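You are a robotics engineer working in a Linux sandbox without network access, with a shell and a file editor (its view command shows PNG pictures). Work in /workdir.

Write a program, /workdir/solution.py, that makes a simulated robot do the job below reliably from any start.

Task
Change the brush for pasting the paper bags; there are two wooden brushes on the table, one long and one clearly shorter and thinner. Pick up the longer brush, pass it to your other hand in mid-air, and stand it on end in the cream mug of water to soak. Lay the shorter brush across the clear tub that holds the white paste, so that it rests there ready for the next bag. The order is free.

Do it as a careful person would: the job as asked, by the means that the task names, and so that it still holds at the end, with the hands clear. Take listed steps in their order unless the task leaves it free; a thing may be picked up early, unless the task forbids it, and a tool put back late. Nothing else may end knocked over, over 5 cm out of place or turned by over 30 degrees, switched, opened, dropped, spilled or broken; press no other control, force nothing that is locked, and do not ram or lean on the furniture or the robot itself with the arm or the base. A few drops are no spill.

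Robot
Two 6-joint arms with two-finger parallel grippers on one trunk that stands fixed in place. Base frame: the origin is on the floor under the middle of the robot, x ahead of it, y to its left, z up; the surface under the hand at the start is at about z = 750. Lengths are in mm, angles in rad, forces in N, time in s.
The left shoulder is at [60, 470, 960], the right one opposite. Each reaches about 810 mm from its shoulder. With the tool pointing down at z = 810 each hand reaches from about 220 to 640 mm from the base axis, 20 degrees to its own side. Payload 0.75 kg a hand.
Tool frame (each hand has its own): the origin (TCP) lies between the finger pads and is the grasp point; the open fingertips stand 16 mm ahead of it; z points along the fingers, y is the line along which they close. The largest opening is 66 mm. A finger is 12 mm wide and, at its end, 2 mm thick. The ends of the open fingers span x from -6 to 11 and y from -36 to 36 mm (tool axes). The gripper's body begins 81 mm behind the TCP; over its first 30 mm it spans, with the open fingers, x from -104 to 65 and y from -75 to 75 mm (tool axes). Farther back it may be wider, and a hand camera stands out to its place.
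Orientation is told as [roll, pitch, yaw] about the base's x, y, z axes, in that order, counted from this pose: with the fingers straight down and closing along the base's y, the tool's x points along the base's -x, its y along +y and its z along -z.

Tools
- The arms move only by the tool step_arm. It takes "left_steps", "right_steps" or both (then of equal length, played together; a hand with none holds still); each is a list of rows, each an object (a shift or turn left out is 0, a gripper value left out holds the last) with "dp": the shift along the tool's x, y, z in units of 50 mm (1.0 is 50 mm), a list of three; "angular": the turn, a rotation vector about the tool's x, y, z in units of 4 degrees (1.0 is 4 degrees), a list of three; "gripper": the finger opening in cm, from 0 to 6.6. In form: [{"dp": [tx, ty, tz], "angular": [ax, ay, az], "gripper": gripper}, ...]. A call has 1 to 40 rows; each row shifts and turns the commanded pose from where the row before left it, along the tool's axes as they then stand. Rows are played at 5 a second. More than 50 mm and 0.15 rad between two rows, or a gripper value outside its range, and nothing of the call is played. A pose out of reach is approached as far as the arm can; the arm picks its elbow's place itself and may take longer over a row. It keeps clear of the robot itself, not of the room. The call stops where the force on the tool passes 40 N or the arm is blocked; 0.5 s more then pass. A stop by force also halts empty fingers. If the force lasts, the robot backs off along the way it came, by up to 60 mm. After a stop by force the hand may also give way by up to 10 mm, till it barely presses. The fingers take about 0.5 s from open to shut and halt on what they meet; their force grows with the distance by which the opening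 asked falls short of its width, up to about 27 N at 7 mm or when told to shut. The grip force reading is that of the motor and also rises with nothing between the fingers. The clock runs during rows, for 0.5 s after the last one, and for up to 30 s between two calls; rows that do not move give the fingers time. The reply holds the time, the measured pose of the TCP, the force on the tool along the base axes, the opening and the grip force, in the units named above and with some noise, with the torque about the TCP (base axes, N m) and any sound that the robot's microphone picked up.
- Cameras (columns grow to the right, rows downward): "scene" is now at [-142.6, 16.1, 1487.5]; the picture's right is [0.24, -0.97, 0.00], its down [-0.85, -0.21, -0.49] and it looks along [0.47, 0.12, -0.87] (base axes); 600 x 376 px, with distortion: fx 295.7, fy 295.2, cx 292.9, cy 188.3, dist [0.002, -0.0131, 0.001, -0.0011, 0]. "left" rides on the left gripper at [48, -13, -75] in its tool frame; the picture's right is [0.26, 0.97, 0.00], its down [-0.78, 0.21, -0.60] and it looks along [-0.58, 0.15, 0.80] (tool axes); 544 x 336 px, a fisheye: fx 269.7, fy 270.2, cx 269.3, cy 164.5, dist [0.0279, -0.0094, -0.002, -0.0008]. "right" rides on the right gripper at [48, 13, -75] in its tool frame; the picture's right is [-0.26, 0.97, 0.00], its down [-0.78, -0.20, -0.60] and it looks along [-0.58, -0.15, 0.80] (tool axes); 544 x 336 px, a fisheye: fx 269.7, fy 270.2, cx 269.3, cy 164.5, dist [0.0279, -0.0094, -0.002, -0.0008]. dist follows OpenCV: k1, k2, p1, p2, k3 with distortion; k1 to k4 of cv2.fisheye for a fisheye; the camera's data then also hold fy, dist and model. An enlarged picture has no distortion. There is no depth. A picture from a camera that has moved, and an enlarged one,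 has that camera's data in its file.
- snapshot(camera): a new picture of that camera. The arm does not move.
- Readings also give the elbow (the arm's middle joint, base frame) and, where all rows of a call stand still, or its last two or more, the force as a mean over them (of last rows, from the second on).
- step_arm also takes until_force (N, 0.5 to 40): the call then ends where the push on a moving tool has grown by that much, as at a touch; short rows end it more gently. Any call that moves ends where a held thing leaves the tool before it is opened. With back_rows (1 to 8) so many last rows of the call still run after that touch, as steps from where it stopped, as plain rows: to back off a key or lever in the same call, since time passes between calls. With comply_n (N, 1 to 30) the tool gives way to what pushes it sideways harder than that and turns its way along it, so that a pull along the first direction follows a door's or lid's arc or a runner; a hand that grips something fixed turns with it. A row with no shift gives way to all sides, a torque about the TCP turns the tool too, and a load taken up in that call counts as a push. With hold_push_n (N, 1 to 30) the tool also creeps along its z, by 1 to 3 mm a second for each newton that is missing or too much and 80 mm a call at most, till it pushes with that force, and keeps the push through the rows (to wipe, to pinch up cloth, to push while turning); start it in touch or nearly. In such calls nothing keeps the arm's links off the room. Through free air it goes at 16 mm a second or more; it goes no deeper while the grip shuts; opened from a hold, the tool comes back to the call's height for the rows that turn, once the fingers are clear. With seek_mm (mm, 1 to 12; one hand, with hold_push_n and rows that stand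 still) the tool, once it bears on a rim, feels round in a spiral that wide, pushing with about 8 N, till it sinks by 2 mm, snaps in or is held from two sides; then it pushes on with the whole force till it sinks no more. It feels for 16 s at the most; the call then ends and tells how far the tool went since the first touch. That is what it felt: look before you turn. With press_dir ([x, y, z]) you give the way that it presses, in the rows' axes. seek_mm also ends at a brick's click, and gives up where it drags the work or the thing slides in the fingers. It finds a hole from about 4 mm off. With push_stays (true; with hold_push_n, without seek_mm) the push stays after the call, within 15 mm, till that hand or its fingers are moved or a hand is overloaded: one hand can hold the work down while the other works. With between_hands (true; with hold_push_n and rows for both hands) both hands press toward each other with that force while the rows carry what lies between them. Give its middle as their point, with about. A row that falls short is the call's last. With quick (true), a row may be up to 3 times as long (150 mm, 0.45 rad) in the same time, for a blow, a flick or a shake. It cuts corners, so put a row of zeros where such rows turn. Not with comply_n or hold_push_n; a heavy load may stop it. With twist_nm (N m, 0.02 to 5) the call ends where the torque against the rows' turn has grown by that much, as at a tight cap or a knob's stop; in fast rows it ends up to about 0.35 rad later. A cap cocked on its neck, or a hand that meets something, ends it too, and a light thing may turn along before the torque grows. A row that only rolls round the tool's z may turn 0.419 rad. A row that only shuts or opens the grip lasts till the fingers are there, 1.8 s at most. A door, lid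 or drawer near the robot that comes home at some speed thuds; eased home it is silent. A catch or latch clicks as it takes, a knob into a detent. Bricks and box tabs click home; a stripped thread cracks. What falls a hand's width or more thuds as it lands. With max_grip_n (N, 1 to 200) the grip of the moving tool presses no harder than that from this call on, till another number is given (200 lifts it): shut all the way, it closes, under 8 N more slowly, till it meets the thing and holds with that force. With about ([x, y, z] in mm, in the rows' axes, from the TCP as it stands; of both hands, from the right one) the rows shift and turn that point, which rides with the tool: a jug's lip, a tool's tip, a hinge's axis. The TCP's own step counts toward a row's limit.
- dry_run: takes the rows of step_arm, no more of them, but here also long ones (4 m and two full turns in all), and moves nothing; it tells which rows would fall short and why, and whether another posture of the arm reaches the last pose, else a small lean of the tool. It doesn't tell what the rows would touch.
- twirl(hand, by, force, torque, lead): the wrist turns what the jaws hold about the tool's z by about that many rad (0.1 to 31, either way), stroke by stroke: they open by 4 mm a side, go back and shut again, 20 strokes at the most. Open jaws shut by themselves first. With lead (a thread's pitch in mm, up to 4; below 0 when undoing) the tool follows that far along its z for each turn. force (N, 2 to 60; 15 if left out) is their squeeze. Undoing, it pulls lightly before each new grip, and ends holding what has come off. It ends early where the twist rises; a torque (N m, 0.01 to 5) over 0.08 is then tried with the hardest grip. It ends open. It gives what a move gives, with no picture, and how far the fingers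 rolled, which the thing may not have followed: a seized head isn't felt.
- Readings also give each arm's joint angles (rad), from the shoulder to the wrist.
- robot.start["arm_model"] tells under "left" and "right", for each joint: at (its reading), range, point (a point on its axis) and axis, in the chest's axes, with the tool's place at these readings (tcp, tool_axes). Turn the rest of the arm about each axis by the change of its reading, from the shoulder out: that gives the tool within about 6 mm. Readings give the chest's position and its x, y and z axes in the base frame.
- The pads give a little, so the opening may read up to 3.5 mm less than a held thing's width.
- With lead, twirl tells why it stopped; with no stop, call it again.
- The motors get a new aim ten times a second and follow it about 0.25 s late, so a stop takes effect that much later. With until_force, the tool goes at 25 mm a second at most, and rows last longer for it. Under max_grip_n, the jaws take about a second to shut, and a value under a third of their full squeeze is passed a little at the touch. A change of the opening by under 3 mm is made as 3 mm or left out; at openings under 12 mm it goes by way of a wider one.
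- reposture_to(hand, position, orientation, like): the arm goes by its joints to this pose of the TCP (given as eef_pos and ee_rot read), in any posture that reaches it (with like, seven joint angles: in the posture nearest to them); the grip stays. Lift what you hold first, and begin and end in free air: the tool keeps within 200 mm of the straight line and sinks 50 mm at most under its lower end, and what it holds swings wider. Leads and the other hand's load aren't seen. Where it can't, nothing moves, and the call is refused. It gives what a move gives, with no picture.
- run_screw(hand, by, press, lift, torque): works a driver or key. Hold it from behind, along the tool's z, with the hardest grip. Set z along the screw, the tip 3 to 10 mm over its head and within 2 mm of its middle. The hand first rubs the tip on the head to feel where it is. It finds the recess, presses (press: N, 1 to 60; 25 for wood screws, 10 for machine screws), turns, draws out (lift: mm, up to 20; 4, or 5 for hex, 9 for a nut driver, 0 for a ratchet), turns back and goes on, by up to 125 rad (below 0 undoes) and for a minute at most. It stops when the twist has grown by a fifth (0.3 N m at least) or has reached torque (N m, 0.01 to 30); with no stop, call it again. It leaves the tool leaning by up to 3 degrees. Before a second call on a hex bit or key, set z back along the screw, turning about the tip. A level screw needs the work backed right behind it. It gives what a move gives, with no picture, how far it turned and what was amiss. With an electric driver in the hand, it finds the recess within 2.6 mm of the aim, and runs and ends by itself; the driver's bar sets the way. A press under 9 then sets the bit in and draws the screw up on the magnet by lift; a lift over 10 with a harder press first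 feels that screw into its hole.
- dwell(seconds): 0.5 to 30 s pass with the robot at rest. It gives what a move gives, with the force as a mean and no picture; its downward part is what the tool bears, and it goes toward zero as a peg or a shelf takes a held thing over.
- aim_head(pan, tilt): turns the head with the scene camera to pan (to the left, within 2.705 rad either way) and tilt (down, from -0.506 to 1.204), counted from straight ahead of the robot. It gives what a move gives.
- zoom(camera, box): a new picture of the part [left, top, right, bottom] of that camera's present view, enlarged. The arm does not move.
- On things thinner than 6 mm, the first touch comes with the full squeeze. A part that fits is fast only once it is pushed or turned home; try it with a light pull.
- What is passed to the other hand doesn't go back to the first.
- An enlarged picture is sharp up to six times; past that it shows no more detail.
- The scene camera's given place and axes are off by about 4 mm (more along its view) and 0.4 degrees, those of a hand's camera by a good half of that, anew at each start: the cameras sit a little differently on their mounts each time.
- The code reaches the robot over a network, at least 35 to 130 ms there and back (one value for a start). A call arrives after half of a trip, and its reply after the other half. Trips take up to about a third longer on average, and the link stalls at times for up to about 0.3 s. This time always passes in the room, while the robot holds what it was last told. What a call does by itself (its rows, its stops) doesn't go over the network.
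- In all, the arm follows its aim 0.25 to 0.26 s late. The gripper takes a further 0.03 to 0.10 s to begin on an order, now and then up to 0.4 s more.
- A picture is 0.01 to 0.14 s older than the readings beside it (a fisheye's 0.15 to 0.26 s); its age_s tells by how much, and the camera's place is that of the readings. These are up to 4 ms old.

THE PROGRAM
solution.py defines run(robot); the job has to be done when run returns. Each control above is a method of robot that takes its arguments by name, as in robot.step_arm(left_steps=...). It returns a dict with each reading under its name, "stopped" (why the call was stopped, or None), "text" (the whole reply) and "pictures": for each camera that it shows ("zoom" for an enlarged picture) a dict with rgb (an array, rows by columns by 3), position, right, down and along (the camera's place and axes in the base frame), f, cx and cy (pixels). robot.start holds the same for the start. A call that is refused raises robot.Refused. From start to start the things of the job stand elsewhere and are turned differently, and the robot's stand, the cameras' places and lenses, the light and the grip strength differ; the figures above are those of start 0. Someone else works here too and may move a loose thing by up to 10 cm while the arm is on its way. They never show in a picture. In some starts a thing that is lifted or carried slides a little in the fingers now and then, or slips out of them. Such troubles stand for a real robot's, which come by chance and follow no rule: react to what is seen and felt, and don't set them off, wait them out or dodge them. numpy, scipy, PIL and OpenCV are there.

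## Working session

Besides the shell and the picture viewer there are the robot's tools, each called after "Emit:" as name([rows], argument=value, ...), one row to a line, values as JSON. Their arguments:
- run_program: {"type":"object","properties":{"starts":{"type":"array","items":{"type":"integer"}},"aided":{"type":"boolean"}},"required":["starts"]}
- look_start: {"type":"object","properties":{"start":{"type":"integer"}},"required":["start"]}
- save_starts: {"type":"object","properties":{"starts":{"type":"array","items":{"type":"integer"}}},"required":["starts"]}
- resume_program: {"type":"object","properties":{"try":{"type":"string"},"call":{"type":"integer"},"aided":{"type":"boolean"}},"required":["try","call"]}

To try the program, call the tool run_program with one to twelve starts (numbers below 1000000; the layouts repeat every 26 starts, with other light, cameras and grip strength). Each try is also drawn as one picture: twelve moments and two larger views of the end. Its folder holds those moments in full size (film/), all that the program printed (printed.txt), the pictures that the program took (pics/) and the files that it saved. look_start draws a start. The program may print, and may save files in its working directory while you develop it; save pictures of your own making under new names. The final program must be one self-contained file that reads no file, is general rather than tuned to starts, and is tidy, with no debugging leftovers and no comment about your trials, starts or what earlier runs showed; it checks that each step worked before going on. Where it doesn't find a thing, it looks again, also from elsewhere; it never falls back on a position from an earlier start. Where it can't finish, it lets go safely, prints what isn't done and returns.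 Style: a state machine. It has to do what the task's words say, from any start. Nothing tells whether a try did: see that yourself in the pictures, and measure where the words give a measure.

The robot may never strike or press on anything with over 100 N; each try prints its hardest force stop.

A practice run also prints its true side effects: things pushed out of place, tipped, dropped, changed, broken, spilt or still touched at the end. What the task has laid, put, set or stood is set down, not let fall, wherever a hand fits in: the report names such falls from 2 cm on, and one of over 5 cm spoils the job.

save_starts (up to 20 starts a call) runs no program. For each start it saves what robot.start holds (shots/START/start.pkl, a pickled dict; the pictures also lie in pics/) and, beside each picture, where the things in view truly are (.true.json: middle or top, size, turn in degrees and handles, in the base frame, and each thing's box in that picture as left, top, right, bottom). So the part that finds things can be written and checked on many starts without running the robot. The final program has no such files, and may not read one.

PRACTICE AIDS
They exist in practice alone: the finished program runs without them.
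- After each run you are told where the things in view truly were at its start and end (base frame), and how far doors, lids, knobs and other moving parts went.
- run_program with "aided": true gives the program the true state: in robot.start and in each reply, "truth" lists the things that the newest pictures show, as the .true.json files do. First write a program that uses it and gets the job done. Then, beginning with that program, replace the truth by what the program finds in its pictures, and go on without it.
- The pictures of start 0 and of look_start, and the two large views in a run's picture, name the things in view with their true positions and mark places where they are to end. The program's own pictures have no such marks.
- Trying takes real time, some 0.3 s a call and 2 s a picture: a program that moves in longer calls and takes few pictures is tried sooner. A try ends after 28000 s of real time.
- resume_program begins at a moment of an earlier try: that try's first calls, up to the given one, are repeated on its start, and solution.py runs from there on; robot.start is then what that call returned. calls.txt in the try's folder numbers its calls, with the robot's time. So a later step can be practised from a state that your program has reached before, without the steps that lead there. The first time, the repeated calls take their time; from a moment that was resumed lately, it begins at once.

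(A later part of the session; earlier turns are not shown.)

Emit:
run_program(starts=[52,55,60,61,70,76,53,54], aided=true)

```text
start 52: the program ran to its end; ended at 273 s after 156 calls; force stops 1, the hardest at 50 N; side effects: none; picture: runs/024_start52/film.png
truly, at the start (base frame, mm): paste brush middle [414.0, 63.0, 811.0], turned 64.0 degrees; mug middle [391.0, -166.0, 797.0], turned -89.0 degrees; narrow brush middle [264.0, -56.0, 755.0], turned -118.0 degrees; paste tub middle [429.0, 64.0, 778.0], turned -81.0 degrees; starch paste middle [424.0, 77.0, 769.0]; bone folder middle [442.0, -289.0, 753.0], turned -18.0 degrees; half-made paper bag middle [368.0, 358.0, 754.0]; card mat middle [375.0, 362.0, 750.0], its own corners [[238.0, 591.0, 750.0], [226.0, 138.0, 750.0], [509.0, 151.0, 750.0], [525.0, 568.0, 750.0]], 100% lying open; cardboard former middle [453.0, 359.0, 753.0], turned -90.0 degrees; paper sheet under the former middle [366.0, 392.0, 751.0], its own corners [[213.0, 618.0, 750.0], [224.0, 149.0, 751.0], [519.0, 189.0, 751.0], [508.0, 610.0, 750.0]], 100% lying open
truly, at the end (base frame, mm): paste brush middle [436.0, -100.0, 902.0], turned -134.0 degrees; mug middle [391.0, -166.0, 797.0], turned -89.0 degrees; narrow brush middle [401.0, 54.0, 810.0], turned 9.0 degrees; paste tub middle [429.0, 64.0, 778.0], turned -81.0 degrees; paper sheet under the former middle [366.0, 392.0, 751.0], its own corners [[213.0, 618.0, 750.0], [224.0, 149.0, 751.0], [519.0, 189.0, 751.0], [508.0, 610.0, 750.0]], 100% lying open; half-made paper bag middle [368.0, 358.0, 754.0]; card mat middle [375.0, 362.0, 750.0], its own corners [[238.0, 591.0, 750.0], [226.0, 138.0, 750.0], [509.0, 151.0, 750.0], [525.0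, 568.0, 750.0]], 100% lying open; cardboard former middle [453.0, 359.0, 753.0], turned -90.0 degrees; bone folder middle [442.0, -289.0, 753.0], turned -18.0 degrees; paper bag middle [475.0, 711.0, 752.0]; paper bag middle [500.0, 750.0, 782.0]; paper bag middle [478.0, 758.0, 775.0]; paper bag middle [479.0, 753.0, 771.0]; paper bag middle [492.0, 755.0, 778.0]; paper bag middle [478.0, 750.0, 768.0]; paper bag middle [473.0, 749.0, 764.0]
pick_narrow: the left hand missed the narrow brush
pick_narrow: the narrow brush slipped out of the left hand
pick_narrow: the left arm stopped: stopped in row 1 (left hand): the force on the tool passed its limit at 50 N (the readings are from after the stop); the commanded pose is now the measured one
Done.

start 55: the program ran to its end; ended at 168 s after 98 calls; force stops 0; side effects: none; picture: runs/024_start55/film.png
truly, at the start (base frame, mm): paste brush middle [264.0, 338.0, 811.0], turned 109.0 degrees; mug middle [412.0, 158.0, 797.0], turned -135.0 degrees; narrow brush middle [239.0, 183.0, 755.0], turned 138.0 degrees; paste tub middle [282.0, 349.0, 778.0], turned -35.0 degrees; starch paste middle [273.0, 355.0, 769.0]; cardboard former middle [67.0, 574.0, 753.0], turned -45.0 degrees; card mat middle [9.0, 521.0, 750.0], its own corners [[-249.0, 586.0, 750.0], [63.0, 258.0, 750.0], [253.0, 467.0, 750.0], [-30.0, 773.0, 750.0]], 100% lying open; paper sheet under the former middle [-18.0, 536.0, 751.0], its own corners [[-286.0, 587.0, 750.0], [53.0, 264.0, 751.0], [233.0, 501.0, 751.0], [-72.0, 791.0, 750.0]], 100% lying open; small paper sheet middle [395.0, 639.0, 751.0], its own corners [[292.0, 634.0, 751.0], [379.0, 537.0, 751.0], [498.0, 644.0, 751.0], [411.0, 741.0, 751.0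]], 100% lying open; small paper sheet middle [395.0, 642.0, 751.0], its own corners [[293.0, 630.0, 751.0], [386.0, 539.0, 751.0], [498.0, 653.0, 751.0], [405.0, 744.0, 751.0]], 100% lying open; small paper sheet middle [395.0, 644.0, 751.0], its own corners [[293.0, 632.0, 751.0], [386.0, 542.0, 751.0], [497.0, 657.0, 751.0], [404.0, 747.0, 751.0]], 100% lying open; small paper sheet middle [402.0, 641.0, 750.0], its own corners [[299.0, 634.0, 750.0], [388.0, 539.0, 750.0], [505.0, 648.0, 750.0], [416.0, 744.0, 750.0]], 100% lying open; spare blank middle [574.0, 393.0, 751.0], its own corners [[331.0, 446.0, 751.0], [631.0, 152.0, 751.0], [817.0, 341.0, 751.0], [517.0, 635.0, 751.0]], 100% lying open; spare blank middle [578.0, 397.0, 751.0], its own corners [[334.0, 447.0, 751.0], [637.0, 156.0, 751.0], [821.0, 346.0, 751.0], [519.0, 638.0, 751.0]], 100% lying open; spare blank middle [576.0, 387.0, 751.0], its own corners [[335.0, 445.0, 751.0], [628.0, 145.0, 751.0], [818.0, 330.0, 751.0], [524.0, 630.0, 751.0]], 100% lying open; spare blank middle [579.0, 388.0, 750.0], its own corners [[338.0, 448.0, 750.0], [628.0, 144.0, 750.0], [820.0, 327.0, 751.0], [530.0, 631.0, 750.0]], 100% lying open
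truly, at the end (base frame, mm): paste brush middle [448.0, 111.0, 898.0], turned 111.0 degrees; mug middle [412.0, 158.0, 797.0], turned -134.0 degrees; narrow brush middle [300.0, 362.0, 810.0], turned -122.0 degrees; paste tub middle [281.0, 349.0, 778.0], turned -35.0 degrees; starch paste middle [273.0, 355.0, 769.0]; small paper sheet middle [395.0, 639.0, 751.0], its own corners [[292.0, 634.0, 751.0], [379.0, 537.0, 751.0], [498.0, 644.0, 751.0], [411.0, 741.0, 751.0]], 100% lying open; small paper sheet middle [395.0, 642.0, 751.0], its own corners [[293.0, 630.0, 751.0], [386.0, 539.0, 751.0], [498.0, 653.0, 751.0], [405.0, 744.0, 751.0]], 100% lying open; small paper sheet middle [402.0, 641.0, 750.0], its own corners [[299.0, 634.0, 750.0], [388.0, 539.0, 750.0], [505.0, 648.0, 750.0], [416.0, 744.0, 750.0]], 100% lying open; small paper sheet middle [395.0, 644.0, 751.0], its own corners [[293.0, 632.0, 751.0], [386.0, 542.0, 751.0], [497.0, 657.0, 751.0], [404.0, 747.0, 751.0]], 100% lying open; small paper sheet middle [398.0, 647.0, 750.0], its own corners [[296.0, 631.0, 750.0], [393.0, 544.0, 750.0], [500.0, 663.0, 750.0], [403.0, 750.0, 750.0]], 100% lying open; spare blank middle [574.0, 393.0, 751.0], its own corners [[331.0, 446.0, 751.0], [631.0, 152.0, 751.0], [817.0, 341.0, 751.0], [517.0, 635.0, 751.0]], 100% lying open; spare blank middle [578.0, 397.0, 751.0], its own corners [[334.0, 447.0, 751.0], [637.0, 156.0, 751.0], [821.0, 346.0, 751.0], [519.0, 638.0, 751.0]], 100% lying open; spare blank middle [576.0, 387.0, 751.0], its own corners [[335.0, 445.0, 751.0], [628.0, 145.0, 751.0], [818.0, 330.0, 751.0], [524.0, 630.0, 751.0]], 100% lying open; spare blank middle [579.0, 388.0, 750.0], its own corners [[338.0, 448.0, 750.0], [628.0, 144.0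, 750.0], [820.0, 327.0, 751.0], [530.0, 631.0, 750.0]], 100% lying open; spare blank middle [580.0, 386.0, 752.0], its own corners [[339.0, 446.0, 752.0], [630.0, 142.0, 752.0], [821.0, 326.0, 752.0], [530.0, 629.0, 752.0]], 100% lying open; spare blank middle [585.0, 387.0, 750.0], its own corners [[341.0, 436.0, 750.0], [646.0, 147.0, 750.0], [829.0, 339.0, 750.0], [524.0, 628.0, 750.0]], 100% lying open
Done.

start 60: the program ran to its end; ended at 164 s after 93 calls; force stops 0; side effects: none; picture: runs/024_start60/film.png
truly, at the start (base frame, mm): paste brush middle [414.0, 63.0, 811.0], turned 64.0 degrees; mug middle [388.0, -186.0, 797.0], turned 2.0 degrees; narrow brush middle [239.0, -112.0, 755.0], turned -95.0 degrees; paste tub middle [429.0, 64.0, 778.0], turned -81.0 degrees; starch paste middle [424.0, 77.0, 769.0]; bone folder middle [442.0, -289.0, 753.0], turned -18.0 degrees; half-made paper bag middle [368.0, 358.0, 754.0]; card mat middle [375.0, 362.0, 750.0], its own corners [[238.0, 591.0, 750.0], [226.0, 138.0, 750.0], [509.0, 151.0, 750.0], [525.0, 568.0, 750.0]], 100% lying open; cardboard former middle [453.0, 359.0, 753.0], turned -90.0 degrees; paper sheet under the former middle [366.0, 392.0, 751.0], its own corners [[213.0, 618.0, 750.0], [224.0, 149.0, 751.0], [519.0, 189.0, 751.0], [508.0, 610.0, 750.0]], 100% lying open
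truly, at the end (base frame, mm): paste brush middle [431.0, -210.0, 898.0], turned 161.0 degrees; mug middle [388.0, -186.0, 797.0], turned 2.0 degrees; narrow brush middle [421.0, 63.0, 810.0], turned 9.0 degrees; paste tub middle [428.0, 64.0, 778.0], turned -81.0 degrees; paper sheet under the former middle [366.0, 392.0, 751.0], its own corners [[213.0, 618.0, 750.0], [224.0, 149.0, 751.0], [519.0, 189.0, 751.0], [508.0, 610.0, 750.0]], 100% lying open; half-made paper bag middle [368.0, 358.0, 754.0]; card mat middle [375.0, 362.0, 750.0], its own corners [[238.0, 591.0, 750.0], [226.0, 138.0, 750.0], [509.0, 151.0, 750.0], [525.0, 568.0, 750.0]], 100% lying open; cardboard former middle [453.0, 359.0, 753.0], turned -90.0 degrees; bone folder middle [442.0, -289.0, 753.0], turned -18.0 degrees; paper bag middle [475.0, 711.0, 752.0]; paper bag middle [500.0, 750.0, 782.0]; paper bag middle [478.0, 758.0, 775.0]; paper bag middle [479.0, 753.0, 771.0]; paper bag middle [492.0, 755.0, 778.0]; paper bag middle [478.0, 750.0, 768.0]; paper bag middle [473.0, 749.0, 764.0]
Done.

start 61: the program ran to its end; ended at 164 s after 97 calls; force stops 0; side effects: none; picture: runs/024_start61/film.png
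truly, at the start (base frame, mm): paste brush middle [408.0, -178.0, 811.0], turned 19.0 degrees; mug middle [258.0, -360.0, 797.0], turned -135.0 degrees; narrow brush middle [257.0, -181.0, 755.0], turned 50.0 degrees; paste tub middle [419.0, -188.0, 778.0], turned -126.0 degrees; bone folder middle [179.0, -446.0, 753.0], turned -63.0 degrees; spare blank middle [458.0, -506.0, 751.0], its own corners [[516.0, -264.0, 751.0], [215.0, -557.0, 751.0], [400.0, -747.0, 751.0], [701.0, -454.0, 751.0]], 100% lying open; spare blank middle [456.0, -509.0, 752.0], its own corners [[516.0, -268.0, 752.0], [213.0, -559.0, 752.0], [397.0, -750.0, 752.0], [700.0, -460.0, 752.0]], 100% lying open; spare blank middle [458.0, -508.0, 750.0], its own corners [[519.0, -267.0, 750.0], [215.0, -557.0, 750.0], [398.0, -749.0, 751.0], [702.0, -459.0, 750.0]], 100% lying open; spare blank middle [464.0, -503.0, 751.0], its own corners [[516.0, -261.0, 751.0], [222.0, -561.0, 751.0], [412.0, -746.0, 751.0], [706.0, -446.0, 751.0]], 100% lying open; spare blank middle [458.0, -514.0, 750.0], its own corners [[506.0, -271.0, 750.0], [217.0, -575.0, 750.0], [409.0, -758.0, 750.0], [699.0, -453.0, 750.0]], 100% lying open; spare blank middle [468.0, -507.0, 751.0], its own corners [[518.0, -264.0, 751.0], [226.0, -566.0, 751.0], [417.0, -750.0, 751.0], [709.0, -448.0, 751.0]], 100% lying open; starch paste middle [425.0, -175.0, 769.0]
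truly, at the end (base frame, mm): paste brush middle [295.0, -406.0, 898.0], turned 113.0 degrees; mug middle [258.0, -360.0, 797.0], turned -135.0 degrees; narrow brush middle [400.0, -173.0, 812.0], turned -37.0 degrees; paste tub middle [419.0, -187.0, 778.0], turned -126.0 degrees; spare blank middle [456.0, -509.0, 752.0], its own corners [[516.0, -268.0, 752.0], [213.0, -559.0, 752.0], [397.0, -750.0, 752.0], [700.0, -460.0, 752.0]], 100% lying open; spare blank middle [458.0, -506.0, 751.0], its own corners [[516.0, -264.0, 751.0], [215.0, -557.0, 751.0], [400.0, -747.0, 751.0], [701.0, -454.0, 751.0]], 100% lying open; spare blank middle [458.0, -508.0, 750.0], its own corners [[519.0, -267.0, 750.0], [215.0, -557.0, 750.0], [398.0, -749.0, 751.0], [702.0, -459.0, 750.0]], 100% lying open; spare blank middle [458.0, -514.0, 750.0], its own corners [[506.0, -271.0, 750.0], [217.0, -575.0, 750.0], [409.0, -758.0, 750.0], [699.0, -453.0, 750.0]], 100% lying open; spare blank middle [464.0, -503.0, 751.0], its own corners [[516.0, -261.0, 751.0], [222.0, -561.0, 751.0], [412.0, -746.0, 751.0], [706.0, -446.0, 751.0]], 100% lying open; spare blank middle [468.0, -507.0, 751.0], its own corners [[518.0, -264.0, 751.0], [226.0, -566.0, 751.0], [417.0, -750.0, 751.0], [709.0, -448.0, 751.0]], 100% lying open; bone folder middle [179.0, -446.0, 753.0], turned -63.0 degrees; starch paste middle [420.0, -199.0, 776.0]
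Done.

start 70: the program ran to its end; ended at 190 s after 107 calls; force stops 0; side effects: narrow brush tipped; picture: runs/024_start70/film.png
truly, at the start (base frame, mm): paste brush middle [464.0, 113.0, 811.0], turned 64.0 degrees; mug middle [521.0, -126.0, 797.0], turned -82.0 degrees; narrow brush middle [334.0, -91.0, 755.0], turned 160.0 degrees; paste tub middle [479.0, 114.0, 778.0], turned -81.0 degrees; starch paste middle [474.0, 127.0, 769.0]; bone folder middle [492.0, -239.0, 753.0], turned -18.0 degrees; half-made paper bag middle [418.0, 408.0, 754.0]; card mat middle [425.0, 412.0, 750.0], its own corners [[288.0, 641.0, 750.0], [276.0, 188.0, 750.0], [559.0, 201.0, 750.0], [575.0, 618.0, 750.0]], 100% lying open; paper sheet under the former middle [416.0, 442.0, 751.0], its own corners [[263.0, 668.0, 750.0], [274.0, 199.0, 751.0], [569.0, 239.0, 751.0], [558.0, 660.0, 750.0]], 100% lying open; cardboard former middle [503.0, 409.0, 753.0], turned -90.0 degrees
truly, at the end (base frame, mm): paste brush middle [574.0, -141.0, 898.0], turned 148.0 degrees; mug middle [521.0, -126.0, 797.0], turned -82.0 degrees; narrow brush middle [480.0, 110.0, 810.0], turned 8.0 degrees; paste tub middle [478.0, 114.0, 778.0], turned -81.0 degrees; paper sheet under the former middle [416.0, 442.0, 751.0], its own corners [[263.0, 668.0, 750.0], [274.0, 199.0, 751.0], [569.0, 239.0, 751.0], [558.0, 660.0, 750.0]], 100% lying open; half-made paper bag middle [418.0, 408.0, 754.0]; card mat middle [425.0, 412.0, 750.0], its own corners [[288.0, 641.0, 750.0], [276.0, 188.0, 750.0], [559.0, 201.0, 750.0], [575.0, 618.0, 750.0]], 100% lying open; cardboard former middle [503.0, 409.0, 753.0], turned -90.0 degrees; bone folder middle [492.0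, -239.0, 753.0], turned -18.0 degrees
Done.

start 76: the program ran to its end; ended at 279 s after 149 calls; force stops 0; side effects: narrow brush on the floor; narrow brush was dropped, not set down; narrow brush was let fall 106 cm into its place; picture: runs/024_start76/film.png
truly, at the start (base frame, mm): paste brush middle [614.0, 163.0, 811.0], turned 64.0 degrees; mug middle [639.0, -74.0, 797.0], turned 169.0 degrees; narrow brush middle [463.0, -25.0, 755.0], turned 58.0 degrees; paste tub middle [629.0, 164.0, 778.0], turned -81.0 degrees; starch paste middle [624.0, 177.0, 769.0]; half-made paper bag middle [568.0, 458.0, 754.0]; card mat middle [575.0, 462.0, 750.0], its own corners [[438.0, 691.0, 750.0], [426.0, 238.0, 750.0], [709.0, 251.0, 750.0], [725.0, 668.0, 750.0]], 100% lying open; paper sheet under the former middle [566.0, 492.0, 751.0], its own corners [[413.0, 718.0, 750.0], [424.0, 249.0, 751.0], [719.0, 289.0, 751.0], [708.0, 710.0, 750.0]], 100% lying open
truly, at the end (base frame, mm): paste brush middle [664.0, -142.0, 902.0], turned 101.0 degrees; mug middle [639.0, -74.0, 797.0], turned 169.0 degrees; narrow brush middle [300.0, 495.0, 5.0], turned 171.0 degrees; paste tub middle [629.0, 164.0, 778.0], turned -81.0 degrees; paper sheet under the former middle [566.0, 492.0, 751.0], its own corners [[413.0, 718.0, 750.0], [424.0, 249.0, 751.0], [719.0, 289.0, 751.0], [708.0, 710.0, 750.0]], 100% lying open; half-made paper bag middle [568.0, 458.0, 754.0]; card mat middle [575.0, 462.0, 750.0], its own corners [[438.0, 691.0, 750.0], [426.0, 238.0, 750.0], [709.0, 251.0, 750.0], [725.0, 668.0, 750.0]], 100% lying open; cardboard former middle [653.0, 459.0, 753.0], turned -90.0 degrees
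lay_narrow: the narrow brush slipped out of the left hand
search: the narrow brush is not found
search: the narrow brush is not found
Not done: the narrow brush is not seen lying across the tub

start 53: the program ran to its end; ended at 159 s after 95 calls; force stops 0; side effects: none; picture: runs/024_start53/film.png
truly, at the start (base frame, mm): paste brush middle [364.0, 63.0, 811.0], turned 64.0 degrees; mug middle [392.0, -180.0, 797.0], turned -157.0 degrees; narrow brush middle [255.0, -31.0, 755.0], turned 99.0 degrees; paste tub middle [379.0, 64.0, 778.0], turned -81.0 degrees; starch paste middle [374.0, 77.0, 769.0]; half-made paper bag middle [318.0, 358.0, 754.0]; card mat middle [325.0, 362.0, 750.0], its own corners [[188.0, 591.0, 750.0], [176.0, 138.0, 750.0], [459.0, 151.0, 750.0], [475.0, 568.0, 750.0]], 100% lying open; cardboard former middle [403.0, 359.0, 753.0], turned -90.0 degrees; paper sheet under the former middle [316.0, 392.0, 751.0], its own corners [[163.0, 618.0, 750.0], [174.0, 149.0, 751.0], [469.0, 189.0, 751.0], [458.0, 610.0, 750.0]], 100% lying open; bone folder middle [392.0, -289.0, 753.0], turned -18.0 degrees
truly, at the end (base frame, mm): paste brush middle [411.0, -239.0, 902.0], turned 94.0 degrees; mug middle [392.0, -180.0, 797.0], turned -157.0 degrees; narrow brush middle [369.0, 62.0, 810.0], turned 18.0 degrees; paste tub middle [379.0, 63.0, 778.0], turned -81.0 degrees; paper sheet under the former middle [316.0, 392.0, 751.0], its own corners [[163.0, 618.0, 750.0], [174.0, 149.0, 751.0], [469.0, 189.0, 751.0], [458.0, 610.0, 750.0]], 100% lying open; half-made paper bag middle [318.0, 358.0, 754.0]; card mat middle [325.0, 362.0, 750.0], its own corners [[188.0, 591.0, 750.0], [176.0, 138.0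, 750.0], [459.0, 151.0, 750.0], [475.0, 568.0, 750.0]], 100% lying open; cardboard former middle [403.0, 359.0, 753.0], turned -90.0 degrees; bone folder middle [392.0, -289.0, 753.0], turned -18.0 degrees; paper bag middle [425.0, 711.0, 752.0]; paper bag middle [450.0, 750.0, 782.0]; paper bag middle [442.0, 755.0, 778.0]; paper bag middle [428.0, 758.0, 775.0]; paper bag middle [429.0, 753.0, 771.0]; paper bag middle [428.0, 750.0, 768.0]; paper bag middle [423.0, 749.0, 764.0]
Done.

start 54: the program ran to its end; ended at 154 s after 92 calls; force stops 0; side effects: none; picture: runs/024_start54/film.png
truly, at the start (base frame, mm): paste brush middle [414.0, 163.0, 811.0], turned 64.0 degrees; mug middle [424.0, -69.0, 797.0], turned 30.0 degrees; narrow brush middle [243.0, 45.0, 755.0], turned -113.0 degrees; paste tub middle [429.0, 163.0, 778.0], turned -81.0 degrees; starch paste middle [424.0, 177.0, 769.0]; bone folder middle [442.0, -189.0, 753.0], turned -18.0 degrees; half-made paper bag middle [368.0, 458.0, 754.0]; card mat middle [375.0, 462.0, 750.0], its own corners [[238.0, 691.0, 750.0], [226.0, 238.0, 750.0], [509.0, 251.0, 750.0], [525.0, 668.0, 750.0]], 100% lying open; cardboard former middle [453.0, 459.0, 753.0], turned -90.0 degrees; paper sheet under the former middle [366.0, 492.0, 751.0], its own corners [[213.0, 718.0, 750.0], [224.0, 249.0, 751.0], [519.0, 289.0, 751.0], [508.0, 710.0, 750.0]], 100% lying open; spare blank middle [681.0, -34.0, 751.0], its own corners [[551.0, 178.0, 751.0], [546.0, -242.0, 751.0], [811.0, -245.0, 751.0], [816.0, 175.0, 751.0]], 100% lying open; spare blank middle [683.0, -38.0, 752.0], its own corners [[555.0, 175.0, 752.0], [546.0, -245.0, 752.0], [811.0, -250.0, 752.0], [820.0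, 170.0, 752.0]], 100% lying open; spare blank middle [683.0, -35.0, 750.0], its own corners [[556.0, 178.0, 750.0], [546.0, -242.0, 750.0], [811.0, -249.0, 751.0], [821.0, 171.0, 750.0]], 100% lying open; spare blank middle [684.0, -28.0, 751.0], its own corners [[549.0, 181.0, 751.0], [554.0, -239.0, 751.0], [819.0, -237.0, 751.0], [814.0, 183.0, 751.0]], 100% lying open; spare blank middle [687.0, -40.0, 750.0], its own corners [[550.0, 166.0, 750.0], [560.0, -253.0, 750.0], [825.0, -247.0, 750.0], [814.0, 173.0, 750.0]], 100% lying open; spare blank middle [689.0, -28.0, 751.0], its own corners [[553.0, 180.0, 751.0], [560.0, -240.0, 751.0], [825.0, -236.0, 751.0], [818.0, 184.0, 751.0]], 100% lying open
truly, at the end (base frame, mm): paste brush middle [463.0, -111.0, 898.0], turned 150.0 degrees; mug middle [424.0, -69.0, 797.0], turned 30.0 degrees; narrow brush middle [436.0, 167.0, 810.0], turned -172.0 degrees; paste tub middle [429.0, 164.0, 778.0], turned -81.0 degrees; half-made paper bag middle [368.0, 458.0, 754.0]; paper sheet under the former middle [366.0, 492.0, 751.0], its own corners [[213.0, 718.0, 750.0], [224.0, 249.0, 751.0], [519.0, 289.0, 751.0], [508.0, 710.0, 750.0]], 100% lying open; card mat middle [375.0, 462.0, 750.0], its own corners [[238.0, 691.0, 750.0], [226.0, 238.0, 750.0], [509.0, 251.0, 750.0], [525.0, 668.0, 750.0]], 100% lying open; cardboard former middle [453.0, 459.0, 753.0], turned -90.0 degrees; starch paste middle [433.0, 164.0, 772.0]
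Done.
```

```bash
cd /workdir && awk '/STATE pick_narrow/{f=1} f' runs/024_start76/dbg.txt | head -120 | cut -c1-210
```

```text
STATE pick_narrow t100 cpu17
  plan right cost 1.4+8.4 s 115 z [ 0.1  0.2 -1. ]
      t112 r n2 p[ 334.2 -471.  1087. ] q[ -1 -17 103   1  93   0] F[9 1 3] w37.6 g0.0 
      t116 r n18 p[445.2 -57.6 847.8] q[ 46  39  73   2  54 -12] F[-14 -16   1] w37.6 g0.0 
      t118 r n5 p[446.1 -48.9 828.8] q[ 47  42  71   3  52 -13] F[-13 -14   3] w37.6 g0.0 
    pic#21 right
    measure n42 whole[0 1] misfit 2.8 bias 0.24 d [-4.5 -3.9 -3.8] a [-0.8 -0.9]
  standoff 65.0 error [ 2.2  4.  -4.1] moved [-5.7 -1.7  3.8]
      t120 r n6 p[446.  -40.8 795.6] q[ 47  46  70   4  49 -14] F[-12 -14   4] w37.6 g0.0 
    pic#22 right
    measure n27 whole[0 1] misfit 25.2 bias -0.10 d [-10.7  40.3  -4.1] a [5.8 1.1]
  standoff 28.0 error [  3.  -41.4  -5.8] moved [ 27.1 -26.6   7.8]
      t122 r n6 p[478.9 -62.2 801.8] q[ 43  47  68   5  50 -13] F[-17 -14   2] w37.6 g0.0 
      t123 r n4 p[479.8 -64.8 801.3] q[ 43  47  68   5  50 -13] F[-10  -9   2] w37.6 g0.0 
    pic#23 right
    measure n39 whole[0 1] misfit 4.3 bias 0.13 d [-1.   1.8  2.1] a [-1.  -1.9]
  standoff 28.0 error [ 2.2 -1.9  2.2] moved [ 28.4 -27.5   5.9]
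      t125 r n2 p[479.9 -65.  801.1] q[ 43  47  68   5  50 -12] F[-4 -2  3] w25.6 g0.0 
      t127 r n7 p[482.5 -62.6 768.9] q[ 43  51  66   6  49 -14] F[-16 -14  10] w25.4 g0.1 
    pic#24 right
    measure n40 whole[0 1] misfit 5.2 bias 0.15 d [-2.4 -0.3  0.4] a [-0.  -0.1]
  standoff 0 error [-2.8 -0.1 -1.6] moved [ 28.2 -27.4   5.5]
      t128 r n2 p[485.3 -63.1 768.7] q[ 42  52  66   5  48 -14] F[-15 -13   8] w8.0 g33.3 
      t131 r n12 p[475.6 -72.1 837. ] q[ 42  44  66   5  58 -13] F[10 12 -7] w8.0 g32.5 
STATE pass_on t131 cpu20
  plan cost 2.8 s 122
      t136 r n18 p[554.   -7.6 952. ] q[ 32  44  67  78  41 -11] F[-14 -10   0] w7.8 g33.2 
    pic#25 zoom
    measure n57 whole[1 1] misfit 6.0 bias 0.38 d [ 7.3 -3.9  5.4] a [ 1.7 -0.1]
  held mid[565.    6.7 950. ] yaw-0.5 el-1.1 TRUE [571.0, 4.0, 947.0] yaw-1.0 el2 foot938.0
      t139 l n2 p[ 336.6  475.8 1087.9] q[  2 -16 102  -1  93   2] F[ 0  0 -1] w65.9 g0.1 
      t143 l n15 p[485.6  92.  978.5] q[-24  30  87 -80  61  20] F[-16   9   1] w65.9 g0.1 
      t145 l n6 p[486.8  62.3 972. ] q[-27  34  83 -82  58  19] F[-16  11   2] w65.9 g0.0 
    pic#26 left
    measure n58 whole[0 1] misfit 8.8 bias 0.19 d [-4.5 -3.2  2.4] a [0.7 0.8]
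  standoff 65.0 error [4.5 3.7 3. ] moved [-4.6 -1.1 -3.7]
      t147 l n6 p[481.6  26.5 955.4] q[-31  37  80 -84  55  20] F[-16  11   2] w65.9 g0.1 
    pic#27 left
    measure n59 whole[0 1] misfit 10.4 bias 0.22 d [-3.4  0.4  1.8] a [ 0.1 -1.1]
  standoff 28.0 error [-0.1 -0.2  2.3] moved [-4.6 -2.9 -3.9]
      t149 l n6 p[482.4  -2.6 944.4] q[-34  41  75 -84  52  18] F[-16  13   3] w65.9 g0.1 
    pic#28 left
    measure n60 whole[0 1] misfit 20.0 bias 0.19 d [-3.4  0.6  0.4] a [ 0.2 -0.3]
  standoff 0 error [ 1.2 -1.2 -0.4] moved [-4.6 -3.5 -3.4]
      t150 l n2 p[482.7  -2.9 944.4] q[-34  41  75 -84  52  18] F[-15  12   4] w2.5 g33.1 
      t153 r n8 p[556.1  -7.8 953.8] q[ 32  44  66  78  40 -11] F[-4 -3  1] w47.9 g0.0 
      t156 r n11 p[536.4 -86.1 973.9] q[ 26  32  84  81  45 -19] F[18 10 -5] w47.9 g0.1 
      t159 r n15 p[ 339.2 -474.9 1083.8] q[ -2 -16 102   2  92  -2] F[13  0  5] w47.9 g0.1 
STATE lay_narrow t159 cpu21
  plan cost 2.6 s 53 grip [52.9 -0.  -6.9] [-1. -0. -0.]
      t163 l n14 p[538.  148.8 899. ] q[-30  43  57 -13  72 -35] F[-25  13   0] w1.7 g33.2 
  TROUBLE the narrow brush slipped out of the left hand
STATE recover t163 cpu21
STATE survey t163 cpu21
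      t167 l n15 p[ 342.7  469.5 1075.6] q[  0 -14 102  -1  92   0] F[16 -1  6] w1.1 g32.5 
    pic#29 zoom
    pic#30 zoom
    pic#31 zoom
    pic#32 zoom
    mug share 0.95 ring 0.92
    tub score 0.80 paste 0.84 27518
    standing score 1.00 towards 282 veer 0 lean 34
  mug [659.2 -74.  845. ] 13 TRUE [639.0, -74.0, 797.0] yaw169.0 foot750.0
  tub [630.4 169.8 806. ] 99 TRUE [629.0, 164.0, 778.0] yaw-81.0 foot750.0
  long mid[ 672.5 -136.6  898.4] yaw102.0 el-56.0 TRUE [664.0, -142.0, 902.0] yaw101.0 el58 foot754.0
  narrow None TRUE [429.0, 467.0, 1080.0] yaw-1.0 el6 foot1061.0
STATE search t167 cpu26
      t175 l n2 p[ 341.3  470.2 1075. ] q[  0 -14 103   0  93   0] F[ 8 -1  0] w65.9 g0.1  heard: thud, thud
   NOTE heard: thud, thud
      t178 l n16 p[262.   55.5 957.2] q[ -57   15   93  -20   63 -140] F[-9 14 -2] w65.9 g0.0 
    pic#33 left
      t183 l n16 p[ 342.2  466.4 1069.6] q[  0 -14 103  -1  92   0] F[14 -1  5] w65.9 g0.0 
      t184 r n2 p[ 337.  -475.8 1084.4] q[ -2 -16 103   1  93  -2] F[ 3 -1 -2] w65.7 g0.1 
      t188 r n16 p[ 263.3 -175.9  962. ] q[ 44  -3 115  23  61 126] F[3 0 6] w65.7 g0.0 
    pic#34 right
      t192 r n16 p[ 341.6 -467.2 1069. ] q[  0 -13 103   0  93   1] F[ 2  1 -8] w65.7 g0.0 
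      t193 l n2 p[ 340.5  467.1 1069.1] q[  0 -14 104  -1  92   0] F[ 8 -1  2] w65.9 g0.1 
      t197 l n16 p[261.8 266.1 966.1] q[-50   3 107   6  91  40] F[ 2 -1  6] w65.9 g0.1 
    pic#35 left
      t201 l n15 p[ 341.3  469.9 1067.7] q[  0 -14 103   0  92   1] F[ 5  0 -3] w65.9 g0.0 
      t202 r n2 p[ 341.8 -467.8 1071.4] q[  0 -13 102   0  93   0] F[ 4  1 -2] w65.7 g0.0 
      t206 r n16 p[ 466.1 -128.2  964.3] q[ 32  34  61  21  83 122] F[-12  -9   0] w65.7 g0.0 
    pic#36 right
      t210 r n16 p[ 343.6 -467.2 1072.3] q[  0 -14 103   1  92   0] F[13  1  4] w65.7 g0.0 
      t211 l n2 p[ 341.9  470.2 1070.1] q[  0 -14 103   0  92   1] F[ 6 -1 -1] w65.9 g0.0 
      t215 l n16 p[467.4 225.6 964.8] q[ -22   24   77  -22   80 -110] F[-17   8  -2] w65.9 g0.0 
    pic#37 left
      t216 l n2 p[467.7 225.4 965. ] q[ -22   24   77  -22   81 -110] F[-17   7  -3] w65.9 g0.1 
      t218 l n8 p[554.8  77.  954.2] q[ -35   39   56  -14   56 -132] F[-21  15  -3] w65.9 g0.1 
    pic#38 left
  TROUBLE the narrow brush is not found
STATE recover t218 cpu27
STATE survey t218 cpu27
      t222 l n17 p[ 344.8  465.6 1074.8] q[  0 -14 102  -1  92   0] F[15 -1  5] w65.9 g0.0 
    pic#39 zoom
    pic#40 zoom
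    pic#41 zoom
    pic#42 zoom
    mug share 0.94 ring 0.93
    tub score 0.79 paste 0.84 27417
    standing score 1.00 towards 282 veer 0 lean 34
  mug [659.2 -74.  845. ] 13 TRUE [639.0, -74.0, 797.0] yaw169.0 foot750.0
  tub [630.4 169.8 806. ] 99 TRUE [629.0, 164.0, 778.0] yaw-81.0 foot750.0
  long mid[ 672.5 -136.6  898.4] yaw102.0 el-56.0 TRUE [664.0, -142.0, 902.0] yaw101.0 el58 foot754.0
  narrow None TRUE [300.0, 495.0, 5.0] yaw171.0 el1 foot-2.0
STATE search t222 cpu31
      t229 l n2 p[ 343.4  466.1 1074.4] q[  0 -14 103  -1  92   0] F[11 -1  2] w65.9 g0.1 
      t233 l n16 p[260.4  57.8 956.3] q[ -57   14   94  -20   63 -140] F[-8 14 -3] w65.9 g0.0 
    pic#43 left
      t237 l n16 p[ 341.   466.  1070.7] q[  0 -14 103  -1  92   0] F[15 -1  5] w65.9 g0.1 
      t238 r n2 p[ 340.6 -467.9 1072.8] q[  0 -14 103   1  92   0] F[5 0 0] w65.7 g0.0 
      t242 r n16 p[ 263.5 -177.3  962.2] q[ 44  -3 115  23  62 125] F[2 1 6] w65.7 g0.1 
    pic#44 right
      t246 r n16 p[ 337.7 -470.3 1067.8] q[  0 -14 104   1  92   0] F[ 2  0 -8] w65.7 g0.0 
      t247 l n2 p[ 338.9  466.2 1070.4] q[  0 -15 104  -1  92   0] F[ 8 -1  0] w65.9 g0.0 
      t251 l n16 p[262.1 268.7 964.8] q[-49   3 108   6  90  41] F[1 0 7] w65.9 g0.1 
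    pic#45 left
      t255 l n16 p[ 342.9  467.5 1067.3] q[ -1 -13 103   0  92   0] F[ 2 -1 -9] w65.9 g0.1 
      t256 r n2 p[ 338.3 -470.7 1070.7] q[ -1 -14 103   1  92   0] F[ 4  0 -4] w65.7 g0.0 
      t260 r n16 p[ 465.  -127.9  962.3] q[ 32  34  61  21  83 122] F[-17 -11  -2] w65.7 g0.0 
```

View /workdir/runs/024_start76/film.png

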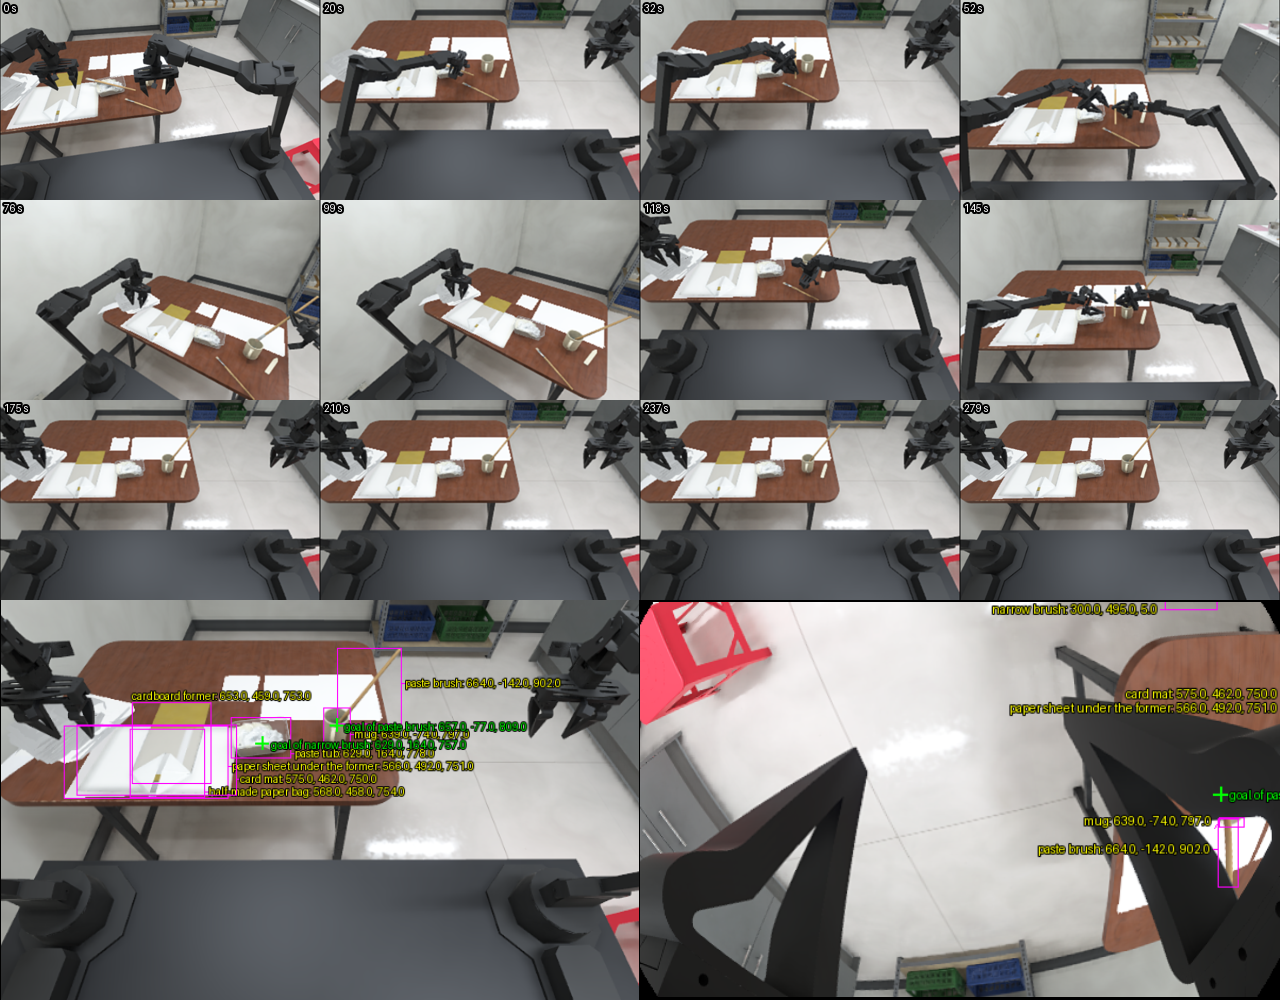

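```bash
cd /workdir && awk '/STATE pick_narrow/{f=1} f' runs/024_start52/dbg.txt | grep -v 'pic#.*zoom\|mug share\|tub score\|standing score' | head -130 | cut -c1-190
```

```text
STATE pick_narrow t122 cpu17
  plan left cost 1.0+1.8 s 45 z [ 0.  0. -1.]
      t131 l n2 p[ 338.4  475.1 1080.1] q[  3 -16 103  -2  92   3] F[13  0  5] w38.3 g0.1 
      t136 l n19 p[307.6  22.7 849.4] q[-62  39  73   1  70  56] F[-8 16  2] w38.3 g0.1 
      t137 l n5 p[305.9  14.2 831.9] q[-62  41  72   0  67  56] F[-6 13  3] w38.3 g0.0 
    pic#22 left
    measure n59 whole[0 1] misfit 4.2 bias -0.16 d [ 0.9 -0.6 -1. ] a [0.4 2.7]
  standoff 65.0 error [-0.5 -0.6 -0.1] moved [ 0.1 -1.1  1. ]
      t139 l n6 p[306.3  10.5 798. ] q[-62  44  73   0  62  56] F[ 2 -4  6] w38.3 g0.0 
      t140 l n4 p[302.8  13.3 793. ] q[-62  44  74   0  62  57] F[-1  2  3] w38.3 g0.1 
      t142 l n4 p[303.5  14.1 792.7] q[-62  44  74   0  62  57] F[-6 12  2] w38.3 g0.1 
      t143 l n4 p[305.7  15.4 793.3] q[-62  44  74   0  62  57] F[-6 12  2] w38.3 g0.0 
    pic#23 left
    measure n63 whole[0 1] misfit 4.3 bias -0.05 d [ 1.8  1.9 -1. ] a [0.1 0.5]
  standoff 28.0 error [-1.5 -1.7 -2.7] moved [-1.6 -0.3  2. ]
      t144 l n2 p[305.8  15.3 793.4] q[-62  44  74   0  62  57] F[-4  8  1] w26.4 g0.0 
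      t146 l n7 p[306.7  13.5 767.7] q[-62  47  74   0  59  57] F[ 2 -3  5] w26.4 g0.0 
    pic#24 left
    measure n64 whole[0 1] misfit 11.1 bias 0.05 d [-0.   0.9  1.2] a [ 0.2 -0.6]
  standoff 0 error [-0.3 -4.4  0.9] moved [-2.3  0.2  0.7]
      t148 l n2 p[306.4  12.8 769.1] q[-62  47  74   0  59  57] F[-4  8  8] w0.0 g18.1 
  TROUBLE the left hand missed the narrow brush
STATE recover t148 cpu19
      t149 l n2 p[305.7  13.6 766.4] q[-62  47  74   0  59  57] F[1 0 5] w26.1 g0.0 
      t151 l n10 p[300.2  21.4 824.5] q[-62  41  73   0  68  57] F[ 0  1 -8] w26.1 g0.0 
STATE survey t151 cpu19
      t156 l n20 p[ 341.6  473.2 1080.5] q[  3 -15 102  -3  93   3] F[13  0  7] w26.1 g0.0 
    handle 1 narrow brush n58 whole[1 1] tufts[0.  0.7] misfit 4.0 bias -0.20 mid[266.3 -54.1 755. ] yaw-119.0 el0.0
    handle 1 narrow brush n58 whole[1 1] tufts[0.7 0. ] misfit 41.7 bias -0.09 mid[296.8   1.  755. ] yaw61.0 el0.0
  mug [ 396.3 -150.9  845. ] 5 TRUE [391.0, -166.0, 797.0] yaw-89.0 foot750.0
  tub [434.2  58.  806. ] 99 TRUE [429.0, 64.0, 778.0] yaw-81.0 foot750.0
  long mid[ 441.5 -105.7  898.4] yaw-135.0 el-56.0 TRUE [436.0, -100.0, 902.0] yaw-134.0 el57 foot755.0
  narrow mid[266.3 -54.1 755. ] yaw-119.0 el0.0 TRUE [261.0, -56.0, 755.0] yaw-119.0 el3 foot745.0
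STATE pick_narrow t156 cpu24
  plan left cost 1.7+1.7 s 45 z [ 0.  0. -1.]
      t166 l n2 p[ 340.2  473.4 1080. ] q[  3 -15 102  -3  93   3] F[10  0  3] w38.0 g0.0 
      t170 l n18 p[306.6  20.8 849.9] q[ -62   39   72    1   70 -123] F[-8 17  2] w38.0 g0.1 
      t171 l n5 p[305.4  13.7 833.5] q[ -62   41   72    0   67 -123] F[-4  6  5] w38.0 g0.0 
    pic#29 left
    measure n27 whole[1 0] misfit 3.3 bias 0.21 d [ 9.9 -0.5  0.2] a [1.  1.7]
  standoff 65.0 error [9.1 0.8 2.6] moved [-4.4 -8.8 -0.2]
      t173 l n6 p[299.8   7.3 792.7] q[ -63   45   72    0   63 -123] F[-8 16  5] w38.0 g0.1 
    pic#30 left
    measure n30 whole[1 0] misfit 4.8 bias 0.16 d [ 5.7  1.7 -3.6] a [0.5 2.1]
  standoff 28.0 error [ 1.   0.7 -4.9] moved [-5.9 -8.3  3.6]
      t174 l n2 p[300.2   6.2 792.8] q[ -63   45   72    0   63 -123] F[-9 17  3] w26.1 g0.0 
      t176 l n6 p[300.2   4.  767.2] q[ -63   48   72    0   59 -122] F[ 2 -4  5] w26.1 g0.0 
    pic#31 left
    measure n29 whole[1 0] misfit 7.0 bias 0.06 d [5.2 1.2 0.2] a [0.9 3.2]
  standoff 0 error [-1.6  3.7 -2.8] moved [-6.8 -7.8  4. ]
      t178 l n2 p[300.1   4.1 766.8] q[ -63   48   72    0   59 -122] F[-5  9  6] w5.6 g25.9 
      t179 l n5 p[297.5   8.1 769.9] q[ -63   48   72    0   61 -122] F[ 3 -5  1] w0.0 g20.5 stopped in row 4 (left hand): the held thing left the tool; the commanded pose is now the measure
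   TEXT time: 179.1 | left_eef_pos: [297.5, 8.1, 769.9] | left_ee_rot: [0.016, -0.005, 1.031] | left_ft_force: [2.8, -4.6, 0.7] | left_wrist_torque: [0.47, 0.1, -0.03] | left_width: 0.0 | le
  TROUBLE the narrow brush slipped out of the left hand
STATE recover t179 cpu27
      t180 l n2 p[297.9   7.9 769.2] q[ -63   48   72    0   61 -122] F[  6 -12   0] w26.1 g0.2 
      t183 l n10 p[296.9  10.8 833.8] q[ -63   42   70    0   70 -122] F[ 0  1 -9] w26.1 g0.0 
STATE survey t183 cpu27
      t187 l n19 p[ 342.2  472.4 1081.3] q[  2 -15 102  -3  93   2] F[13  0  5] w26.1 g0.1 
    handle 1 narrow brush n58 whole[1 1] tufts[0. 1.] misfit 1.4 bias -0.16 mid[271.6 -57.  755. ] yaw-119.4 el0.0
    handle 1 narrow brush n58 whole[1 1] tufts[1. 0.] misfit 44.0 bias -0.06 mid[300.9  -2.  757.7] yaw61.3 el1.3
  mug [ 396.2 -150.9  845. ] 5 TRUE [391.0, -166.0, 797.0] yaw-89.0 foot750.0
  tub [434.2  58.  806. ] 99 TRUE [429.0, 64.0, 778.0] yaw-81.0 foot750.0
  long mid[ 441.5 -105.6  898.4] yaw-135.0 el-56.0 TRUE [436.0, -100.0, 902.0] yaw-134.0 el57 foot755.0
  narrow mid[271.6 -57.  755. ] yaw-119.4 el0.0 TRUE [266.0, -59.0, 755.0] yaw-120.0 el2 foot745.0
STATE pick_narrow t187 cpu31
  plan left cost 3.7+2.8 s 65 z [-0.2 -0.5 -0.9]
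      t196 l n2 p[ 340.7  472.5 1081. ] q[  2 -15 102  -3  93   2] F[13  0  6] w38.0 g0.2 
      t201 l n20 p[318.7  45.7 839.6] q[-49  30  95 -37  47  96] F[-8 12  3] w38.0 g0.0 
      t202 l n5 p[314.9  29.4 819.8] q[-50  34  94 -40  45  98] F[-10  11   5] w38.0 g0.1 
    pic#36 left
    measure n52 whole[0 1] misfit 2.5 bias -0.04 d [-1.   5.2  7.7] a [1.  2.3]
  standoff 65.0 error [ 4.7 -5.2  5.2] moved [-3.6  3.2 -8.1]
      t204 l n6 p[303.8  14.8 780.6] q[-52  39  93 -43  40 101] F[-8 11  5] w38.0 g0.2 
    pic#37 left
    measure n65 whole[0 1] misfit 4.7 bias -0.03 d [ 1.1  1.5 -3.4] a [-0.1  1. ]
  standoff 28.0 error [-0.9 -1.3 -3.4] moved [-5.2  3.8 -4.8]
      t205 l n2 p[304.5  14.2 780.4] q[-52  39  93 -43  40 101] F[-7  9  5] w26.1 g0.0 
      t207 l n6 p[302.4   5.1 762.1] q[-53  42  91 -45  38 103] F[-8 20 18] w27.1 g2.4 
    pic#38 left
    measure n67 whole[0 1] misfit 16.5 bias 0.08 d [1.2 0.5 1.5] a [ 0.1 -0.4]
  standoff 0 error [-1.5 -4.1  5. ] moved [-5.4  4.1 -6.3]
      t208 l n2 p[302.5   4.8 762.1] q[-53  43  91 -45  38 102] F[-8 18 17] w27.1 g2.9 
      t210 l n5 p[303.2   3.2 761.9] q[-53  43  91 -45  38 102] F[-6 24 28] w28.1 g5.2 
    pic#39 left
    measure n66 whole[0 1] misfit 10.4 bias 0.09 d [-0.1 -0.5  1.2] a [ 0.2 -0.5]
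  standoff 0 error [ 0.1 -5.2  5.1] moved [-4.9  3.8 -7.5]
      t211 l n2 p[300.4   1.1 761.5] q[-53  43  90 -45  39 102] F[-2  2  1] w6.9 g26.3 stopped in row 1 (left hand): the force on the tool passed its limit at 50 N (the readings are from aft
   TEXT time: 210.7 | left_eef_pos: [300.4, 1.1, 761.5] | left_ee_rot: [0.092, -0.534, -2.135] | left_ft_force: [-2.4, 1.8, 1.4] | left_mean force: [-5.88, 24.44, 27.91] | left_wrist_torque:
  TROUBLE the left arm stopped: stopped in row 1 (left hand): the force on the tool passed its limit at 50 N (the readings are from after the stop); the commanded pose is now the measured on
STATE recover t211 cpu34
      t212 l n2 p[303.2   1.6 762.3] q[-53  43  90 -45  38 102] F[ 6 -8 -1] w25.7 g0.1 
      t214 l n10 p[308.4  44.  816.3] q[-49  33  97 -40  45 100] F[ 0 -2 -8] w26.1 g0.2 
STATE survey t214 cpu34
      t219 l n20 p[ 339.   474.3 1080.7] q[  2 -16 103  -2  92   2] F[14 -1  4] w26.1 g0.0 
    handle 1 narrow brush n58 whole[1 1] tufts[0. 1.] misfit 1.2 bias -0.17 mid[275.1 -61.4 755. ] yaw-119.0 el0.0
    handle 1 narrow brush n58 whole[1 1] tufts[1. 0.] misfit 45.1 bias -0.06 mid[304.   -6.3 757.7] yaw61.7 el1.3
  mug [ 396.2 -150.9  845. ] 5 TRUE [391.0, -166.0, 797.0] yaw-89.0 foot750.0
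  tub [434.2  58.  806. ] 99 TRUE [429.0, 64.0, 778.0] yaw-81.0 foot750.0
  long mid[ 441.5 -105.7  898.4] yaw-135.0 el-56.0 TRUE [436.0, -100.0, 902.0] yaw-134.0 el57 foot755.0
  narrow mid[275.1 -61.4 755. ] yaw-119.0 el0.0 TRUE [269.0, -63.0, 755.0] yaw-120.0 el2 foot745.0
STATE pick_narrow t219 cpu38
  plan left cost 4.0+2.0 s 55 z [ 0.2  0.2 -1. ]
      t228 l n2 p[ 336.9  474.9 1080.3] q[  2 -16 103  -2  92   2] F[ 3 -2 -3] w38.0 g0.0 
      t232 l n20 p[288.8 -14.  845.9] q[-71  47  59  18  80  42] F[-5 16  2] w38.0 g0.0 
      t234 l n5 p[289.7 -16.8 832.4] q[-71  48  61  17  76  42] F[ 1 -4  6] w38.0 g0.0 
      t235 l n4 p[289.8 -12.6 826.2] q[-71  48  62  17  75  42] F[ 1 -5  4] w38.0 g0.0 
    pic#44 left
    measure n61 whole[0 1] misfit 2.9 bias -0.05 d [ 1.2 -1.2  4. ] a [ 1.9 -2.2]
  standoff 65.0 error [-2.3  2.   2.1] moved [ 1.  -1.9 -3.8]
      t237 l n6 p[300.1  -9.4 788.8] q[-69  52  62  17  72  44] F[ 1 -6  5] w38.0 g0.1 
    pic#45 left
    measure n61 whole[0 1] misfit 2.3 bias 0.04 d [-1.5  1.9 -0.1] a [-0.  -0.3]
  standoff 28.0 error [ 0.1 -2.1  0.2] moved [-0.7 -0.9 -3.9]
      t238 l n2 p[300.1  -8.5 787.2] q[-69  52  62  17  72  44] F[-6 13  3] w26.1 g0.0 
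      t240 l n7 p[304.1  -6.5 764.2] q[-69  53  63  18  68  44] F[ 0 -4 14] w27.1 g2.4 
    pic#46 left
    measure n59 whole[0 0] misfit 7.6 bias 0.01 d [-0.4  1.5 -1.3] a [ 0.5 -0.8]
  standoff 0 error [ 2.6 -2.4  2. ] moved [-2.1  0.1 -2.9]
      t242 l n2 p[304.2  -7.5 763.3] q[-69  53  64  18  67  44] F[ 1 -8 12] w6.6 g26.2 
      t245 l n12 p[295.8  -3.8 827.8] q[-70  48  60  17  78  46] F[-1  4 -9] w6.6 g26.2 
STATE lay_narrow t245 cpu41
  plan cost 2.0 s 60 grip [56.8 -0.  30.5] [-1.  -0.  -0.3]
      t253 l n35 p[350.8  45.9 935.2] q[-48  35  64 -20  84 -52] F[-14  14  -1] w6.6 g25.9 
      t255 l n5 p[353.6  45.8 919.1] q[-48  37  64 -20  83 -53] F[-8 10  1] w6.6 g25.7 
    measure n40 whole[1 0] misfit 12.0 bias 0.32 d [24.4 -1.6 -1.1] a [0.4 0.8]
  held mid[437.5  59.1 907.4] yaw8.8 el-1.0 TRUE [427.0, 59.0, 906.0] yaw9.0 el7 foot887.0
  lay change [-22.8  -5.4   3.9] [ 0.9  4.9 -0.9]
      t258 l n8 p[335.1  40.2 853.2] q[-49  41  71 -24  75 -49] F[ 5 -3  6] w6.6 g26.1 
      t260 l n4 p[330.3  41.6 848.3] q[-49  41  71 -25  75 -49] F[ 5 -5  4] w6.6 g25.5 
```

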